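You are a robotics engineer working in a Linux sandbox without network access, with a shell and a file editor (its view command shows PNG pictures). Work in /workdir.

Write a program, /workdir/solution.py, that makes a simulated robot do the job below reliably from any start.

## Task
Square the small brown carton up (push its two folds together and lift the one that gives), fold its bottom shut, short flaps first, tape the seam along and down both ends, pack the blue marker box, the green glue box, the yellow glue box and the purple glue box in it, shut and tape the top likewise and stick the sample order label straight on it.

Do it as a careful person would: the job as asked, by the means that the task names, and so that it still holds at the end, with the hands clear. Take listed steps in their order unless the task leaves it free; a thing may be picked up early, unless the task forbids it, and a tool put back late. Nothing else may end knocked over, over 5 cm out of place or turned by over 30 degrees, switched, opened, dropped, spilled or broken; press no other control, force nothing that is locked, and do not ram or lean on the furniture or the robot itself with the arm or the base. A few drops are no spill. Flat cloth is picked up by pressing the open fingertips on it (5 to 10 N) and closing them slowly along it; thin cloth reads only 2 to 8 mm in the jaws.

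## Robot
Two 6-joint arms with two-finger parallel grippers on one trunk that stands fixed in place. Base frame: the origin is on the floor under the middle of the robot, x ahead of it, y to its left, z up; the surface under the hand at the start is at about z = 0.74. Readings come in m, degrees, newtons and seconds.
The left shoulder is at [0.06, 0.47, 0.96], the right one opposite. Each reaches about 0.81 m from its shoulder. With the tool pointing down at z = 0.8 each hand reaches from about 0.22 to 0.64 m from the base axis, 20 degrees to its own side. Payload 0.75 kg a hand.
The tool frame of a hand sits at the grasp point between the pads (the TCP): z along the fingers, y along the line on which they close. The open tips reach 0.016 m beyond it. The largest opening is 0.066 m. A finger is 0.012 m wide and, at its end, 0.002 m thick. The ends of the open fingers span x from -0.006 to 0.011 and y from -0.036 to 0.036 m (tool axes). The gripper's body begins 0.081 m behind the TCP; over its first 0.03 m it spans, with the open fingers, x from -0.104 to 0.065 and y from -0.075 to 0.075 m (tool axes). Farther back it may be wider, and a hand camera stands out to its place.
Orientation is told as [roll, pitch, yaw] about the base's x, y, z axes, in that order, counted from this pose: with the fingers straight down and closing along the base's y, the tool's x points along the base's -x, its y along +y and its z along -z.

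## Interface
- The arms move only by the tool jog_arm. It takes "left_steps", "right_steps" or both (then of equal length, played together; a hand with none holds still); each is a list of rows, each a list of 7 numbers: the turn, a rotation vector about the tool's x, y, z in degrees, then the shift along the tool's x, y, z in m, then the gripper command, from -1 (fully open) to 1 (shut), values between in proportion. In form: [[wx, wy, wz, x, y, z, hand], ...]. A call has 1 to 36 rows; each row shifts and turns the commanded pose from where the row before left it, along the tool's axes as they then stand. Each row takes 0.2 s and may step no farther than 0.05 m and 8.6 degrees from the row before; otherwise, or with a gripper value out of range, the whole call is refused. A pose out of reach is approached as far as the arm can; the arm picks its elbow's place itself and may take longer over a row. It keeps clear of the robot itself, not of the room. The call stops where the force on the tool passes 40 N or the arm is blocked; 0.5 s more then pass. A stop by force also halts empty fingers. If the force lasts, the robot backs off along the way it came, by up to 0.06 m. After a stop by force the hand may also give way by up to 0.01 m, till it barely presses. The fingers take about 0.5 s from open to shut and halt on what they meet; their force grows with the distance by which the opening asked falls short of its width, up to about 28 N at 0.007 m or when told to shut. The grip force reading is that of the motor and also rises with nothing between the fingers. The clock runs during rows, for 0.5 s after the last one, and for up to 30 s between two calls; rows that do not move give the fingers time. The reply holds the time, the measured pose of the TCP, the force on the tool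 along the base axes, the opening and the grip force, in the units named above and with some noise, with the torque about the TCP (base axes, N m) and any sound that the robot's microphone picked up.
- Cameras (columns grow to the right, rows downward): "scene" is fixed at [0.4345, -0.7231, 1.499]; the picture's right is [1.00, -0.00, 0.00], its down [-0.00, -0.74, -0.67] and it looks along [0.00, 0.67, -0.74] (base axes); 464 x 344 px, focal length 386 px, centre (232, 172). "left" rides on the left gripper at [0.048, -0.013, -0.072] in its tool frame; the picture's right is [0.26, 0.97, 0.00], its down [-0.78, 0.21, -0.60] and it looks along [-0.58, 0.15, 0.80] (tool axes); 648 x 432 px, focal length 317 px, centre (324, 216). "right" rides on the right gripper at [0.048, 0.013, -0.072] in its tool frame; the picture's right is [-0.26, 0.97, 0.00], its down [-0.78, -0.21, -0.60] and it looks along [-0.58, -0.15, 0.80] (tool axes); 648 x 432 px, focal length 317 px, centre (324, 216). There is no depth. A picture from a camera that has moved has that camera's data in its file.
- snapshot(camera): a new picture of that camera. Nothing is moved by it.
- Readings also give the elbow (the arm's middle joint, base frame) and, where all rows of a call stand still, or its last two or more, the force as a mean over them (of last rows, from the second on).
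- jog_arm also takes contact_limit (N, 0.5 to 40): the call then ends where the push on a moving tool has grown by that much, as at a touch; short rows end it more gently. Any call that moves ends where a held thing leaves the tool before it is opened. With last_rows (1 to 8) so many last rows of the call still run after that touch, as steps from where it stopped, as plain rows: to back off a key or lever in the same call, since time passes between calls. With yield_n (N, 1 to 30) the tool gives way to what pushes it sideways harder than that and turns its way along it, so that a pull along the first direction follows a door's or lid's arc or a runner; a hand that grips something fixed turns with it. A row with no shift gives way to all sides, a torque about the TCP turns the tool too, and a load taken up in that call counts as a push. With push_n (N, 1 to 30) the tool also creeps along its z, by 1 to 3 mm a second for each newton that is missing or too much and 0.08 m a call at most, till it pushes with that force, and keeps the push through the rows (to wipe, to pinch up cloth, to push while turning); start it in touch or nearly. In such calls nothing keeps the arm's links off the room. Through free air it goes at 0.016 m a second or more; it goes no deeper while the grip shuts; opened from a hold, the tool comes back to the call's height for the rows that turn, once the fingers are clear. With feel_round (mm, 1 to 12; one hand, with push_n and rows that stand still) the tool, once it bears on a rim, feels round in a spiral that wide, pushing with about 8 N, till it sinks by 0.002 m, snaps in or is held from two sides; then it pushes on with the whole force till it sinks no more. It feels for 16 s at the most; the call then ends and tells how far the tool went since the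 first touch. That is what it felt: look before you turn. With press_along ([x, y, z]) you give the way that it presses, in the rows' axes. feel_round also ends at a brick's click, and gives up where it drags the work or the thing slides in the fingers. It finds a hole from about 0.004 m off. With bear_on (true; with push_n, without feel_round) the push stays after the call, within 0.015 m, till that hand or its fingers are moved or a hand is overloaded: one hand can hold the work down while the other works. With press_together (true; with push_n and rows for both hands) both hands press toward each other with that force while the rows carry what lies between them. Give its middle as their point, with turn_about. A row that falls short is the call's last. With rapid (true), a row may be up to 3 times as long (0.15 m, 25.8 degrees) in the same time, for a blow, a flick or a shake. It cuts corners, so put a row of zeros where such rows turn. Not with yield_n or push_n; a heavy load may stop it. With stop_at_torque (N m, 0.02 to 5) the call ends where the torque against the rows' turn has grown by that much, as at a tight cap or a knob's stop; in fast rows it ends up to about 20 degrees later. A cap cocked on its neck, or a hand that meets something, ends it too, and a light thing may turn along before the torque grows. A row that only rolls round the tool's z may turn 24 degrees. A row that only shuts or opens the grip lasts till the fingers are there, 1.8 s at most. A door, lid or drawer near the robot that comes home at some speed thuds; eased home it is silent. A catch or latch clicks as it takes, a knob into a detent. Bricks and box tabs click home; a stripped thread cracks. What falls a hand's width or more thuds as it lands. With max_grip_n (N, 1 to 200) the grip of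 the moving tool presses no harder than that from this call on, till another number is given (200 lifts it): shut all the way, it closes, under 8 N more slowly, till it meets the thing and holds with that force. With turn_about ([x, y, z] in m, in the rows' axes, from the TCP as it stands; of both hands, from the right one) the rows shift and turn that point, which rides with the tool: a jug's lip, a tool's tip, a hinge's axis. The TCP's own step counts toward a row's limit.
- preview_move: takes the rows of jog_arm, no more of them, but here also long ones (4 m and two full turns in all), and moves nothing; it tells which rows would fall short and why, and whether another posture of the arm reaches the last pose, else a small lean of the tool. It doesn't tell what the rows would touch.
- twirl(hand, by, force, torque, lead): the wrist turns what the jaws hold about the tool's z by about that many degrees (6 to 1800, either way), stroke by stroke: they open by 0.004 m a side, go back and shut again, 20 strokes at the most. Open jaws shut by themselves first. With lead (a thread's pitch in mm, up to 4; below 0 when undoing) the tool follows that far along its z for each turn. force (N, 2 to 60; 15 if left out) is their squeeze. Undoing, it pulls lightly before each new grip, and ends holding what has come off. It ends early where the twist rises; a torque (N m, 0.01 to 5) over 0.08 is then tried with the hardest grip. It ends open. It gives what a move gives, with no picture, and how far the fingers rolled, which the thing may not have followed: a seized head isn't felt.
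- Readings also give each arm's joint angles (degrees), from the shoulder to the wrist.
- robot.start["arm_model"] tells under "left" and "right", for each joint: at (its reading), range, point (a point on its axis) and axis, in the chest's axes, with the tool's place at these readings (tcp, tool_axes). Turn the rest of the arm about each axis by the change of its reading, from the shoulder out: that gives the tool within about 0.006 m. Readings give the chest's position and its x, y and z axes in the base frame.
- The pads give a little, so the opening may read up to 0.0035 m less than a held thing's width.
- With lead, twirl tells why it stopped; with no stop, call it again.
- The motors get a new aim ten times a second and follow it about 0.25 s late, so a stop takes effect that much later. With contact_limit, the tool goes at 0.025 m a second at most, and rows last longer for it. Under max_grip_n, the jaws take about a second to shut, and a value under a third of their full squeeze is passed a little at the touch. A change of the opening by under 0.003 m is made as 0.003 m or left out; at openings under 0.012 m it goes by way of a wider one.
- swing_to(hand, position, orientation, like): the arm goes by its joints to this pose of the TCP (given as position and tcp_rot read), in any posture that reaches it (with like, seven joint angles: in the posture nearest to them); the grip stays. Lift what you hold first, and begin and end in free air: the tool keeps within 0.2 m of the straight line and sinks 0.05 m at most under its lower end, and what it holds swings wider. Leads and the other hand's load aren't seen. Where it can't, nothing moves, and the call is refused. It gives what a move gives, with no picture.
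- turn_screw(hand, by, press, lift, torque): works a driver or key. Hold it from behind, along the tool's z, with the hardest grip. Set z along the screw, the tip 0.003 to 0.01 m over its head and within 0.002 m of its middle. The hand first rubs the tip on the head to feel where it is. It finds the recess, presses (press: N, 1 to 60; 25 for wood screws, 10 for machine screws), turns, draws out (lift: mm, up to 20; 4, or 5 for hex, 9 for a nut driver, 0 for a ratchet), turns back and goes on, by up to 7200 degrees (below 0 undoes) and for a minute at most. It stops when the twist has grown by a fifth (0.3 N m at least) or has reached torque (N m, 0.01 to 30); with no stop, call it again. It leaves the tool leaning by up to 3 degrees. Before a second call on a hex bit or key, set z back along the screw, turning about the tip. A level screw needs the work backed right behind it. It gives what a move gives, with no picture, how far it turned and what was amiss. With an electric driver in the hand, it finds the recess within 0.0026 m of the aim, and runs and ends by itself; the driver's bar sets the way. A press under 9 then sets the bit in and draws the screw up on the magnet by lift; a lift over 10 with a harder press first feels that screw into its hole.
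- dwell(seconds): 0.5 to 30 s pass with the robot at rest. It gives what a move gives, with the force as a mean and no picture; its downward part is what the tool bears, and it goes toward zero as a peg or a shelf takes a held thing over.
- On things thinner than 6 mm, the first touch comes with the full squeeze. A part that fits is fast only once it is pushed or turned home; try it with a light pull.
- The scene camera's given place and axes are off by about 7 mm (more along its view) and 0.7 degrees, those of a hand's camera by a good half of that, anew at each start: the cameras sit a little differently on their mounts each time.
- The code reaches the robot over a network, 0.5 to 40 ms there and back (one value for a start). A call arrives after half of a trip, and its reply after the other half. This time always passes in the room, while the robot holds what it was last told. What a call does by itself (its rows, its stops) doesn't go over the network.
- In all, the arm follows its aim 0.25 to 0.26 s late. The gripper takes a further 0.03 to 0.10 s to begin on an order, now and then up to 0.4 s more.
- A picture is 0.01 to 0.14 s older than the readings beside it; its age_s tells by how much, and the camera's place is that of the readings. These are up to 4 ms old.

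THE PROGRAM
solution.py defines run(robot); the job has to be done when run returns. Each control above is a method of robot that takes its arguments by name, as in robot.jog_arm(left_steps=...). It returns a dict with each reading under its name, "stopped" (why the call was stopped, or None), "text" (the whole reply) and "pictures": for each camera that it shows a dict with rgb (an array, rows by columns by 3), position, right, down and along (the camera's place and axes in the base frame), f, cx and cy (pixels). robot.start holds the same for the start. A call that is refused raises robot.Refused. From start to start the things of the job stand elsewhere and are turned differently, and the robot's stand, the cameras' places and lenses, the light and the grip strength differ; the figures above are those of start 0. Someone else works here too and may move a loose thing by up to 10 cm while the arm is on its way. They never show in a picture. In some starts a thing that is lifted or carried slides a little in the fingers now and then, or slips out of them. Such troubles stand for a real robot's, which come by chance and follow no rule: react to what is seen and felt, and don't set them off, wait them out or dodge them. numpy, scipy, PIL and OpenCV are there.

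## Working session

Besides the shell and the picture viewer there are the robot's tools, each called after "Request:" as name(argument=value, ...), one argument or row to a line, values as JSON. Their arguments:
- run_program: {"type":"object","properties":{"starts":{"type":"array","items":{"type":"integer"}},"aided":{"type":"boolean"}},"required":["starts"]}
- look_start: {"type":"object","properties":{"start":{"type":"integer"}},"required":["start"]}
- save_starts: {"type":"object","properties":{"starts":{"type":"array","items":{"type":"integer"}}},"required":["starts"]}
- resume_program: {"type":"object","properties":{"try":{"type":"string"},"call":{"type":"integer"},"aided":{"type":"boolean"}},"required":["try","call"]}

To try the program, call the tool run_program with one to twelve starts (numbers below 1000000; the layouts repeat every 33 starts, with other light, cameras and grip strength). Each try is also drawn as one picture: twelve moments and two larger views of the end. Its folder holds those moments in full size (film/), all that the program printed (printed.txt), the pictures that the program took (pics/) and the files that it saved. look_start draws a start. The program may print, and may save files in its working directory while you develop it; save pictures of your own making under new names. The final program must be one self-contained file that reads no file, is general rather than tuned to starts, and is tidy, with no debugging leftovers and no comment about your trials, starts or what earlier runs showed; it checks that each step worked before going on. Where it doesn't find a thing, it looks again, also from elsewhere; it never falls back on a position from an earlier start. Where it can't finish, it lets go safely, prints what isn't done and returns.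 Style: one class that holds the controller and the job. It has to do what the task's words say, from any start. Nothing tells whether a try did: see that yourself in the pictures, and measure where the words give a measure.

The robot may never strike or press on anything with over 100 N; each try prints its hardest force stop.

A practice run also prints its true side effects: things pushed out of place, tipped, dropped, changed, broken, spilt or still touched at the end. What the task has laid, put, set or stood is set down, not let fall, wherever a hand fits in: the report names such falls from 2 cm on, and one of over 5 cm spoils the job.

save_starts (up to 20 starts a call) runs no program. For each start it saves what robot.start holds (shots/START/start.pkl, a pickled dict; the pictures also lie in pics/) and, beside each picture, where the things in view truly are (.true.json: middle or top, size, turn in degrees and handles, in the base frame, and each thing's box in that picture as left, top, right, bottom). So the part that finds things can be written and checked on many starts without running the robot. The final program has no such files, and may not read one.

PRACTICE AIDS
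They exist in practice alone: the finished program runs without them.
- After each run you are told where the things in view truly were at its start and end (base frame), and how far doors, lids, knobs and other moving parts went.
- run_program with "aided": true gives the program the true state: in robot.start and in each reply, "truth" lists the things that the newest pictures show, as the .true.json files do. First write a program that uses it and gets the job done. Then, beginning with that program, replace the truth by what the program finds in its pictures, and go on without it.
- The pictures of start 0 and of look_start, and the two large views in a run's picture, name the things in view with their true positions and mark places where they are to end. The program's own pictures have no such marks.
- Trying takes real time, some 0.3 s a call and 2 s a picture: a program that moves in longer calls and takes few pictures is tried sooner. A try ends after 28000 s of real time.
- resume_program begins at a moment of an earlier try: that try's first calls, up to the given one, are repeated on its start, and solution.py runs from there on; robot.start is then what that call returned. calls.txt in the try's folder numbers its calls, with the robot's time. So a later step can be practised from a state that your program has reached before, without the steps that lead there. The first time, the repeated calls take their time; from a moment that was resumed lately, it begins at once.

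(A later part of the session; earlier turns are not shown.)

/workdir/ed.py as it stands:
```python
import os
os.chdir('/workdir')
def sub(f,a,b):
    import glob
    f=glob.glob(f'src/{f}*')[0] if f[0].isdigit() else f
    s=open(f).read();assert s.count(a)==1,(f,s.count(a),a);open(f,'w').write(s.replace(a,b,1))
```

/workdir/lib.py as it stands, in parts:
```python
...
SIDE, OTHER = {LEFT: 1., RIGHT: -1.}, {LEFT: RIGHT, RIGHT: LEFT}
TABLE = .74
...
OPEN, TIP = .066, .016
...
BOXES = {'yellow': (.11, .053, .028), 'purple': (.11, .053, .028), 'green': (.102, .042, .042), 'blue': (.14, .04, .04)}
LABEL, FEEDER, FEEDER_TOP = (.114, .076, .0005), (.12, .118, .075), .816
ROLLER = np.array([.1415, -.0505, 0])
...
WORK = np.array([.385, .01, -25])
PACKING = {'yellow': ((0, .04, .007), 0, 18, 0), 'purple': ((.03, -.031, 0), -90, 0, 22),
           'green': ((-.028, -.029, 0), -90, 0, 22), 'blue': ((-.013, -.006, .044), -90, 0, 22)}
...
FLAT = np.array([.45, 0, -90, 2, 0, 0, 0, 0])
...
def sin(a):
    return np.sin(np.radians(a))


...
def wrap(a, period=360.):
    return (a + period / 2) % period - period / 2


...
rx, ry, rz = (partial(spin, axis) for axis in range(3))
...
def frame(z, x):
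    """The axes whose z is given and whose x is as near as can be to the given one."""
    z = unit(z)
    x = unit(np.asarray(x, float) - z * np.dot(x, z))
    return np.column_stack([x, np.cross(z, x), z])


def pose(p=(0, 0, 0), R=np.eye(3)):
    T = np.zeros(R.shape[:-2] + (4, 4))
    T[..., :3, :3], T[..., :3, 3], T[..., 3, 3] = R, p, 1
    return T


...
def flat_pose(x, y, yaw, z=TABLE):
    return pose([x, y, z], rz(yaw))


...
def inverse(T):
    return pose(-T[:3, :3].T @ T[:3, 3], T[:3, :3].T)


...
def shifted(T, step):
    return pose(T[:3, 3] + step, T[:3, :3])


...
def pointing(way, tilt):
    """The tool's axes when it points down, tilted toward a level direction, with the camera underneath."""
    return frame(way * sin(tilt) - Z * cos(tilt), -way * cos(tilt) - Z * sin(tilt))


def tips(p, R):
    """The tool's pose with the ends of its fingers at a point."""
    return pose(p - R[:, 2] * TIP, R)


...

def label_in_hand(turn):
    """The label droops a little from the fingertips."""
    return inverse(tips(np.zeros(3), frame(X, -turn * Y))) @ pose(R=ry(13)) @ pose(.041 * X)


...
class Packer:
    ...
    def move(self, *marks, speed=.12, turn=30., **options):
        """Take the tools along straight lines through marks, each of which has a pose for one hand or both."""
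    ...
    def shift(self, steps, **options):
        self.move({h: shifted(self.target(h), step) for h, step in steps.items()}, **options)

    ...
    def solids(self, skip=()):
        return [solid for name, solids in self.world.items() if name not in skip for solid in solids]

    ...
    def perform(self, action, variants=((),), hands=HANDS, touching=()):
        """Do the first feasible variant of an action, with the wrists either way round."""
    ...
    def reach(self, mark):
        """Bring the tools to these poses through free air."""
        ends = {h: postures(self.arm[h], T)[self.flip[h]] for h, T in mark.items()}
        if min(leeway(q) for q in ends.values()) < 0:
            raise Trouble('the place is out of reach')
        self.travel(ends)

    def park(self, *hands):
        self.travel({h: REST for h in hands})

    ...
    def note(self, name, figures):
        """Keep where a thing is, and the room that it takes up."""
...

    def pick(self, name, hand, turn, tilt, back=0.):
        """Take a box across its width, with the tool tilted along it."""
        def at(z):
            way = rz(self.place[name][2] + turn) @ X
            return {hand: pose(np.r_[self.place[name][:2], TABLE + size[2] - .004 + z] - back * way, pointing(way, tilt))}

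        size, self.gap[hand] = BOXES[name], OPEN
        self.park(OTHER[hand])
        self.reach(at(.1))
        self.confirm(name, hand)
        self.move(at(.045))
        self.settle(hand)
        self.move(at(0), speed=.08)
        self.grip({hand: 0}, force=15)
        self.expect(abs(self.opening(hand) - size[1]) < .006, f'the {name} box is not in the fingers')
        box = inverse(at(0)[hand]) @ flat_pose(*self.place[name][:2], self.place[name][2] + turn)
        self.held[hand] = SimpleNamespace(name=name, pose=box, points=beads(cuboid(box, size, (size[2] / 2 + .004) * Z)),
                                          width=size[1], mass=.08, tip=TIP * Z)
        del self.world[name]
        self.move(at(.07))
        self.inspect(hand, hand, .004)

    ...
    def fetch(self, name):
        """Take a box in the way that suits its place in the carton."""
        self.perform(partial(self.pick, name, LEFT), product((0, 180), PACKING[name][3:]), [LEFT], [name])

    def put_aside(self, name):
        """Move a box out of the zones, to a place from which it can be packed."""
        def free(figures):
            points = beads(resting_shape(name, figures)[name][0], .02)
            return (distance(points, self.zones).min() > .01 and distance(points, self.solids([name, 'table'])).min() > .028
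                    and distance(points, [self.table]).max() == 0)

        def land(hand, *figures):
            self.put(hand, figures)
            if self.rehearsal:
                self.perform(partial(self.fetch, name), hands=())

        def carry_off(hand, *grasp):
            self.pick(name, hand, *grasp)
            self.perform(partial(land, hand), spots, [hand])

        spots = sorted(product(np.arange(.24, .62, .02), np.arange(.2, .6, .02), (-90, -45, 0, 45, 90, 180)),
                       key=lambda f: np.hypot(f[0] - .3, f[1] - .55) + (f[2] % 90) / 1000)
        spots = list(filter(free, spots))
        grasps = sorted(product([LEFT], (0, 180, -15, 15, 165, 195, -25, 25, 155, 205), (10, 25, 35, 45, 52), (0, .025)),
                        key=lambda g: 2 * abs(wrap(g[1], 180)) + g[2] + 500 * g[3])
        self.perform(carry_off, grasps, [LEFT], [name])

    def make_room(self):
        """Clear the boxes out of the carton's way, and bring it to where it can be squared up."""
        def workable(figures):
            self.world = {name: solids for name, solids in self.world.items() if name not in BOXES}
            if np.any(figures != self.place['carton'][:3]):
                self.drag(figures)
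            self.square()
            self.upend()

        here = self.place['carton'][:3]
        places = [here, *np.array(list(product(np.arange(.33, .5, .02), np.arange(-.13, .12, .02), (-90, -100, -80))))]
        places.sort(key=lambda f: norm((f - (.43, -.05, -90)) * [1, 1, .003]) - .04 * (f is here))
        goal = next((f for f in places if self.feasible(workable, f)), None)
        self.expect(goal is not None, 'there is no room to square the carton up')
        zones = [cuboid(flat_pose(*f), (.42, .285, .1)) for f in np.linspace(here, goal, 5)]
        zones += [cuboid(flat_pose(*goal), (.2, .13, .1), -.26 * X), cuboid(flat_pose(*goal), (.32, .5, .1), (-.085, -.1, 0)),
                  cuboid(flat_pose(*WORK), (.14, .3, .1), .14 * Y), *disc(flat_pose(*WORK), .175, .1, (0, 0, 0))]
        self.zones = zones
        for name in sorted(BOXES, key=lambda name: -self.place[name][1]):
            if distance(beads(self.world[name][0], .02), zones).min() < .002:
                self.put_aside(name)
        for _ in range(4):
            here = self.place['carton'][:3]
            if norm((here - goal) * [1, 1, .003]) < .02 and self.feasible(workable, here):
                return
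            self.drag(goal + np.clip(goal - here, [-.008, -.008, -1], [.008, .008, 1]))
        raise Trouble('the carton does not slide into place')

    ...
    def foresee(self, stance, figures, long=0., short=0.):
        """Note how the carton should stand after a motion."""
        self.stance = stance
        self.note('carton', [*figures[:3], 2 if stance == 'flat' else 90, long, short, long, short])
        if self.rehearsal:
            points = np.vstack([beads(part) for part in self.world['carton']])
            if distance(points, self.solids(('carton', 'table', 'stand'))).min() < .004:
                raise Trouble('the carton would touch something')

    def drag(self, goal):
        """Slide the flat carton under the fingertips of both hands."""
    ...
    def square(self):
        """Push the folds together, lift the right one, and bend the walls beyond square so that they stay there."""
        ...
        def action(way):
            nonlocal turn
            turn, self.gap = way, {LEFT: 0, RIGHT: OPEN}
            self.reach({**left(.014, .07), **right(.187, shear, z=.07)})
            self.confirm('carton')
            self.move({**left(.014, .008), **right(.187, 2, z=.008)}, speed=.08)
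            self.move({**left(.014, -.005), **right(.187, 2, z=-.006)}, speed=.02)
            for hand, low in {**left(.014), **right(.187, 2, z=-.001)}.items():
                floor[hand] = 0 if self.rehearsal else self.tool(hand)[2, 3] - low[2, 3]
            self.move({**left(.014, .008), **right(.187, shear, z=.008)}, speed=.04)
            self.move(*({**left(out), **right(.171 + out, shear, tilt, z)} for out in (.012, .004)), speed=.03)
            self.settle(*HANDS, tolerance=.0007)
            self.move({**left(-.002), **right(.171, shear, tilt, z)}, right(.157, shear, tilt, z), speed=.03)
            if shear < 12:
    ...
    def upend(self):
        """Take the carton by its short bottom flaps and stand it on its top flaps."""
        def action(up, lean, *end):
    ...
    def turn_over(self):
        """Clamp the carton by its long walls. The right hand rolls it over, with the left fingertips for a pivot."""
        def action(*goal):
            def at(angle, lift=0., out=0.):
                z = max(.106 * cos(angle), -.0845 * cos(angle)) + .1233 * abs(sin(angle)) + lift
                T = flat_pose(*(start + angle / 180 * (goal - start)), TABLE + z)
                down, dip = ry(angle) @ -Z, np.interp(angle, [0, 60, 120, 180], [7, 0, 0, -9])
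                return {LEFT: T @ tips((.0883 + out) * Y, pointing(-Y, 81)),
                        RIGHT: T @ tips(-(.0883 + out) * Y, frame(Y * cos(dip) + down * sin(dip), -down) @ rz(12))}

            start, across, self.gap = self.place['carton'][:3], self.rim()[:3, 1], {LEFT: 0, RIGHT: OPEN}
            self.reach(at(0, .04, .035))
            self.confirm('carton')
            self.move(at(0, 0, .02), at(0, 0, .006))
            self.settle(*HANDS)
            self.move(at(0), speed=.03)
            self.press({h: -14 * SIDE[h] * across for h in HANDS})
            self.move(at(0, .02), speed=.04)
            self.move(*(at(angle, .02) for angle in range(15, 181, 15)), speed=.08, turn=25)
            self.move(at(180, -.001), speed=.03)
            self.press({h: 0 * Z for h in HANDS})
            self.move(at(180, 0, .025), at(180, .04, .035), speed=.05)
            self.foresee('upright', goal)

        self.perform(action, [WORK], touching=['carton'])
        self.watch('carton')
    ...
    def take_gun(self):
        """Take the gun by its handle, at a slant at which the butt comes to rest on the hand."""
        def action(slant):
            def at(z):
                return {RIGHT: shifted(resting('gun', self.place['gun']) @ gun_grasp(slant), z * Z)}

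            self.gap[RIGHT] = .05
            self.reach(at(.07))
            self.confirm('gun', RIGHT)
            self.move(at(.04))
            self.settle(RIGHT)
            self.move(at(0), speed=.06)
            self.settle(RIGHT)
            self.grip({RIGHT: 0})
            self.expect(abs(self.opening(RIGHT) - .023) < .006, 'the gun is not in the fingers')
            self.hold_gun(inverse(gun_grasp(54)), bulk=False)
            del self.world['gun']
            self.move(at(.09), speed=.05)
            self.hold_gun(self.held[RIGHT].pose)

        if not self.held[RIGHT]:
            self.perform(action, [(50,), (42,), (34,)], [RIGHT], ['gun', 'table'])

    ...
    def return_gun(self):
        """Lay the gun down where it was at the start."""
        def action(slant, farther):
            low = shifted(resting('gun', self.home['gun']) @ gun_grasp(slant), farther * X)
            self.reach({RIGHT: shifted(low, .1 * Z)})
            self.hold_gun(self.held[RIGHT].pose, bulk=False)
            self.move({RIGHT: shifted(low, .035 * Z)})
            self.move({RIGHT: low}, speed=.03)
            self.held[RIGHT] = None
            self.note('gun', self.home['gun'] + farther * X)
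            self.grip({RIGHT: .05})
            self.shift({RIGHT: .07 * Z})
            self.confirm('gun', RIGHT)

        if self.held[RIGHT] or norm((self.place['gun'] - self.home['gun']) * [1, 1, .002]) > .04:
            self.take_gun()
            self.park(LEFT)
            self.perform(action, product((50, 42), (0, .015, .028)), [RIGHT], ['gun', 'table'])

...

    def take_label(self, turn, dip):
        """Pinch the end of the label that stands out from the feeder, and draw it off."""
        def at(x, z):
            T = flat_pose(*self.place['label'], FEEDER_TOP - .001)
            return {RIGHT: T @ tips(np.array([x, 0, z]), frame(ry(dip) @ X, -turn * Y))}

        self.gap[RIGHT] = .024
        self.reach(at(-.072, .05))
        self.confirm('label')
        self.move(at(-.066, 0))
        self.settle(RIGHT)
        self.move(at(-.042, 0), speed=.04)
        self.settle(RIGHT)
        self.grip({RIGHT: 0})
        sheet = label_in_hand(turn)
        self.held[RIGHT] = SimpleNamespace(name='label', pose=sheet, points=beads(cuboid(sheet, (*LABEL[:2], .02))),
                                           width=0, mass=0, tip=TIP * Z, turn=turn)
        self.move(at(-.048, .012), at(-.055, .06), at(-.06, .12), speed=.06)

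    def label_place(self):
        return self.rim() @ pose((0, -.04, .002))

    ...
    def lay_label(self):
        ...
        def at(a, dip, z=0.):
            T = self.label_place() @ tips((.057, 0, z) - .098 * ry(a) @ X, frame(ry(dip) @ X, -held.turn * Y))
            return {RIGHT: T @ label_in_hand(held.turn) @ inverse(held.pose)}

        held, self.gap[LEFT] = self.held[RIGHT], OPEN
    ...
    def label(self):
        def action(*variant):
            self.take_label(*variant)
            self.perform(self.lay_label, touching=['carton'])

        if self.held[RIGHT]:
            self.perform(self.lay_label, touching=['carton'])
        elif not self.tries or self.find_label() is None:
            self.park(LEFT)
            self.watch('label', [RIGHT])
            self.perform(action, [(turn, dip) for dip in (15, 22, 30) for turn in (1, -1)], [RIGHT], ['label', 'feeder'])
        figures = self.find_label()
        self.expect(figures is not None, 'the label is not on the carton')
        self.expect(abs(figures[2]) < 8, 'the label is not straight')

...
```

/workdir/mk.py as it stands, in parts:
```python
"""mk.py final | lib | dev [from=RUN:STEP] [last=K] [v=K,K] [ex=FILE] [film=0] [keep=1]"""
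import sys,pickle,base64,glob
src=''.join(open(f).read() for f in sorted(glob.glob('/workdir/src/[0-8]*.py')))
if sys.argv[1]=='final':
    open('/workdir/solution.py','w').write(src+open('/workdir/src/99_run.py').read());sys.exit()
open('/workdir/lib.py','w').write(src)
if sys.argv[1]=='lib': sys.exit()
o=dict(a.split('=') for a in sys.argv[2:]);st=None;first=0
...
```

```bash
cd /workdir && python3 - <<'E'
from ed import *
# A gun
sub('60', "self.move(at(.09), speed=.05)", "self.move(at(.08 + .2 * sin(54 - slant)), speed=.05)")
sub('60', "[(50,), (42,), (34,)], [RIGHT]", "[(50,), (42,), (34,), (22,)], [RIGHT]")
sub('60', """            self.reach({RIGHT: shifted(low, .1 * Z)})""", """            self.reach({RIGHT: shifted(low, (.09 + .2 * sin(54 - slant)) * Z)})""")
sub('60', "self.move({RIGHT: shifted(low, .035 * Z)})", "self.move({RIGHT: shifted(low, (.02 + .2 * sin(54 - slant)) * Z)})")
sub('60', "product((50, 42), (0, .015, .028))", "product((50, 42, 34, 22), (0, .015, .025))")
# B turn over
sub('50', """        def action(*goal):
            def at(angle, lift=0., out=0.):""", """        def action(aside):
            def at(angle, lift=0., out=0.):""")
sub('50', """{LEFT: 0, RIGHT: OPEN}
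            self.reach(at(0, .04, .035))""", """{LEFT: 0, RIGHT: OPEN}
            back = rz(WORK[2]) @ Y * -aside
            goal = WORK - back
            self.reach(at(0, .04, .035))""")
sub('50', """            self.move(at(180, 0, .025), at(180, .04, .035), speed=.05)
            self.foresee('upright', goal)

        self.perform(action, [WORK], touching=['carton'])""", """            self.move(at(180, 0, .015), at(180, .04, .035), speed=.05)
            self.foresee('upright', goal)
            if aside:
                self.shift({RIGHT: back + .04 * Z})
                self.move({LEFT: at(180, -.03, .01)[LEFT]}, gaps={LEFT: OPEN})
                self.move({LEFT: shifted(at(180, -.03)[LEFT], back)}, speed=.04)
                self.shift({LEFT: .05 * Z - back})
                self.foresee('upright', WORK)

        self.perform(action, [(0,), (.025,), (.05,), (.07,)], touching=['carton'])""")
# C label
sub('70', "def take_label(self, turn, dip):", "def take_label(self, turn, dip, yaw):")
sub('70', """            T = flat_pose(*self.place['label'], FEEDER_TOP - .001)
            return {RIGHT: T @ tips(np.array([x, 0, z]), frame(ry(dip) @ X, -turn * Y))}
""", """            T = flat_pose(*self.place['label'], FEEDER_TOP - .001)
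            return {RIGHT: T @ label_grasp(turn, dip, yaw, x - .042, z)}
""")
sub('70', "at(-.072, .05)", "at(-.03, .05)")
sub('70', "at(-.066, 0)", "at(-.024, 0)")
sub('70', "at(-.042, 0)", "at(0, 0)")
sub('70', "sheet = label_in_hand(turn)", "sheet = label_in_hand(turn, yaw)")
sub('70', "turn=turn)", "turn=turn, yaw=yaw)")
sub('70', "at(-.048, .012), at(-.055, .06), at(-.06, .12)", "at(-.006, .012), at(-.013, .06), at(-.018, .12)")
sub('70', """            T = self.label_place() @ tips((.057, 0, z) - .098 * ry(a) @ X, frame(ry(dip) @ X, -held.turn * Y))
            return {RIGHT: T @ label_in_hand(held.turn) @ inverse(held.pose)}
""", """            T = self.label_place() @ pose((.057, 0, z) - .098 * ry(a) @ X, ry(dip + DROOP)) @ pose(.041 * X)
            return {RIGHT: T @ inverse(held.pose)}
""")
sub('70', "sheet = label_in_hand(turn, yaw)", "sheet = inverse(label_grasp(turn, 0, yaw)) @ pose(R=ry(DROOP)) @ pose(.041 * X)")
sub('70', ", turn=turn, yaw=yaw)", ")")
sub('70', "[(turn, dip) for dip in (15, 22, 30) for turn in (1, -1)]", "[(turn, dip, yaw) for yaw in (0, 20, 40, 55) for dip in (15, 22, 30) for turn in (1, -1)]")
sub('06', """def label_in_hand(turn):
    \"\"\"The label droops a little from the fingertips.\"\"\"
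    return inverse(tips(np.zeros(3), frame(X, -turn * Y))) @ pose(R=ry(13)) @ pose(.041 * X)
""", """def label_grasp(turn, dip, yaw, x=0., z=0.):
    return pose((x, 0, z), ry(dip) @ rz(yaw)) @ tips(np.zeros(3), frame(X, -turn * Y))
""")
sub('00', "LABEL, FEEDER, FEEDER_TOP = (.114, .076, .0005), (.12, .118, .075), .816", "LABEL, DROOP, FEEDER, FEEDER_TOP = (.114, .076, .0005), 13, (.12, .118, .075), .816")
# D zones, G margins, H range
sub('40', "(.2, .13, .1), -.26 * X)", "(.24, .15, .1), -.28 * X)")
sub('40', """            self.square()
            self.upend()

        here""", """            for offset in (-.006, .006, 0), (.006, .006, 0), (0, -.008, 0):
                self.note('carton', self.place['carton'] * 0 + np.r_[figures + offset * bool(margin), FLAT[3:]])
                self.expect_feasible
            self.square()
            self.upend()

        here""") if 0 else None
sub('40', """        def workable(figures):
            self.world = {name: solids for name, solids in self.world.items() if name not in BOXES}
            if np.any(figures != self.place['carton'][:3]):
                self.drag(figures)
            self.square()
            self.upend()
""", """        def workable(figures):
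            self.world = {name: solids for name, solids in self.world.items() if name not in BOXES}
            offsets = [(0, 0, 0)]
            if np.any(figures != self.place['carton'][:3]):
                self.drag(figures)
                offsets = (.006, .006, 0), (-.006, .006, 0), (0, -.008, 0)
            for offset in offsets:
                self.foresee('flat', figures + offset)
                self.square()
                self.upend()
""")
sub('40', "np.arange(-.13, .12, .02), (-90, -100, -80))", "np.arange(-.13, .18, .02), (-90, -100, -80, -70))")
sub('40', "self.drag(goal + np.clip(goal - here, [-.008, -.008, -1], [.008, .008, 1]))", "self.drag(goal + np.clip(goal - here, [-.005, -.005, -1], [.005, .005, 1]))")
sub('50', "self.solids(('carton', 'table', 'stand'))).min() < .004", "self.solids(('carton', 'table') + ('stand',) * (stance == 'flat'))).min() < .004")
# E,F rolled grasps
sub('40', """    def pick(self, name, hand, turn, tilt, back=0.):
        \"\"\"Take a box across its width, with the tool tilted along it.\"\"\"
        def at(z):
            way = rz(self.place[name][2] + turn) @ X
            return {hand: pose(np.r_[self.place[name][:2], TABLE + size[2] - .004 + z] - back * way, pointing(way, tilt))}
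""", """    def pick(self, name, hand, turn, tilt, roll=0., back=0.):
        \"\"\"Take a box across its width, with the tool tilted along it. The box turns and rolls to fit the jaws.\"\"\"
        def at(z):
            box = flat_pose(*self.place[name][:2], self.place[name][2] + turn, TABLE + z + abs(roll) / 3000)
            return {hand: box @ pose(size[2] / 2 * Z, rx(roll)) @ pose(-size[2] / 2 * Z) @ grasp}

        size, self.gap[hand] = BOXES[name], OPEN
        grasp = pose((-back, 0, size[2] - .004), pointing(X, tilt))
""")
sub('40', """
        size, self.gap[hand] = BOXES[name], OPEN
        self.park(OTHER[hand])""", """        self.park(OTHER[hand])""")
sub('40', "box = inverse(at(0)[hand]) @ flat_pose(*self.place[name][:2], self.place[name][2] + turn)", "box = inverse(grasp)")
sub('40', "product((0, 180), PACKING[name][3:]), [LEFT], [name])", "[(turn, PACKING[name][3], roll) for roll in (0, -10, 10) for turn in (0, 180)],\n                     [LEFT], [name])")
sub('40', """(10, 25, 35, 45, 52), (0, .025)),
                        key=lambda g: 2 * abs(wrap(g[1], 180)) + g[2] + 500 * g[3])""", """(10, 25, 35, 45, 52),
                                (0, -12, 12), (0, .025)),
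                        key=lambda g: 2 * abs(wrap(g[1], 180)) + g[2] + 2 * abs(g[3]) + 500 * g[4])""")
E
python3 mk.py lib; time OMP_NUM_THREADS=1 python3 dry.py 0 2 3 5 9 16 20 21 24 28 29 30 2>&1 | cut -c1-200
```

```text
 2 [] FAIL make room: there is no room to square the carton up
      self.move(*(at(angle, .02) for angle in range(0, 91, 15)), speed=.1) | the left arm cannot follow its way [1, 0]
      self.move(at(0), speed=.06) | the left arm cannot follow its way [0, 0]
 3 0.42,-0.02,-101 ['b', 'y', 'g'] FAIL tape the bottom: the arms cannot get at it
      self.move(at(0), speed=.06) | the right arm would come to its limits [-20.  10. 150. 100.   7.  62.] [0]
      self.move(at(.04)) | the right arm would touch something {'stand': (-0.023, -12)} [0]
 5 [] FAIL make room: there is no room to square the carton up
      self.move(*(at(angle, .02) for angle in range(0, 91, 15)), speed=.1) | the left arm cannot follow its way [0, 0]
      self.move(at(0), speed=.06) | the left arm would touch something {'stand': (-0.02, -14)} [1, 0]
16 ['g', 'b', '?y[0.36 0.19 1.  ]'] FAIL make room: the arms cannot get at it
      self.move(at(0), speed=.08) | the left arm would touch something {'stand': (-0.003, -10)} [0]
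      self.move(at(0), speed=.08) | the left arm would come to its limits [  59.   30.  132. -114.   36.  173.] [0]
20 [] FAIL make room: there is no room to square the carton up
      self.move({**right(.161, 111, 25), **top(100, .06)}, {**right(.163, 11 | the left arm cannot follow its way [0, 0]
      self.move({**right(.161, 111, 25), **top(100, .06)}, {**right(.163, 11 | the right arm cannot follow its way [1, 0]
28 0.42,0.04,-69 ['y', 'b'] FAIL stick the label on: the arms cannot get at it
      self.move(at(-.024, 0)) | the right arm would touch something {'stand': (-0.018, -16)} [0]
      self.reach(at(-.03, .05)) | the right arm would touch something {'stand': (-0.019, -16)} [0]
29 ['g', 'p', 'b', '?y[   0.25    0.26 -106.  ]'] FAIL make room: the arms cannot get at it
      self.move(at(0), speed=.08) | the left arm would touch something {'stand': (-0.004, -16)} [0]
      self.move(at(0), speed=.08) | the left arm would come to its limits [  39.   11.  150.   46.    6. -113.] [0]
30 ['g', '?y[  0.44   0.22 126.  ]'] FAIL make room: the arms cannot get at it
      self.move(at(0), speed=.08) | the left arm would come to its limits [ 35.  28. 118. -21.   6.  -2.] [0]
      self.move(at(0), speed=.08) | the left arm would touch something {'green': (0.001, -15)} [0]
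ok  0/9s  9/23s 21/10s 24/10s
real	2m19.640s
user	4m24.078s
sys	0m1.184s
```

```bash
cd /workdir && ls && wc -l src/*
```

```text
an1.py
an2.py
an3.py
an4.py
an5.py
an6.py
an7.py
an8.py
an9.py
b.sh
ba.py
crop.py
ctl0.py
dev.py
dry.py
ed.py
ex
film.py
go.sh
kin.py
lib.py
lst.py
mk.py
mont.py
o.sh
old
ov.py
pics
runs
sh.sh
shots
solution.py
src
start0
t_b.py
t_c4.py
t_c5.py
t_c6.py
t_cal.py
t_cal2.py
t_cal3.py
t_col.py
t_design.py
t_f.py
t_g.py
t_l.py
t_m.py
t_r.py
t_s.py
t_v.py
t_w.py
t_x.py
t_y.py
t_z.py
top.py
v
vt.py
   68 src/00_head.py
  167 src/05_math.py
  114 src/06_solid.py
   68 src/07_calibration.py
  153 src/08_vision.py
  188 src/10_motion.py
  123 src/20_plan.py
  134 src/30_see.py
  154 src/40_boxes.py
  237 src/50_carton.py
  108 src/60_tape.py
   94 src/70_label.py
   66 src/80_job.py
    4 src/99_run.py
 1678 total
```

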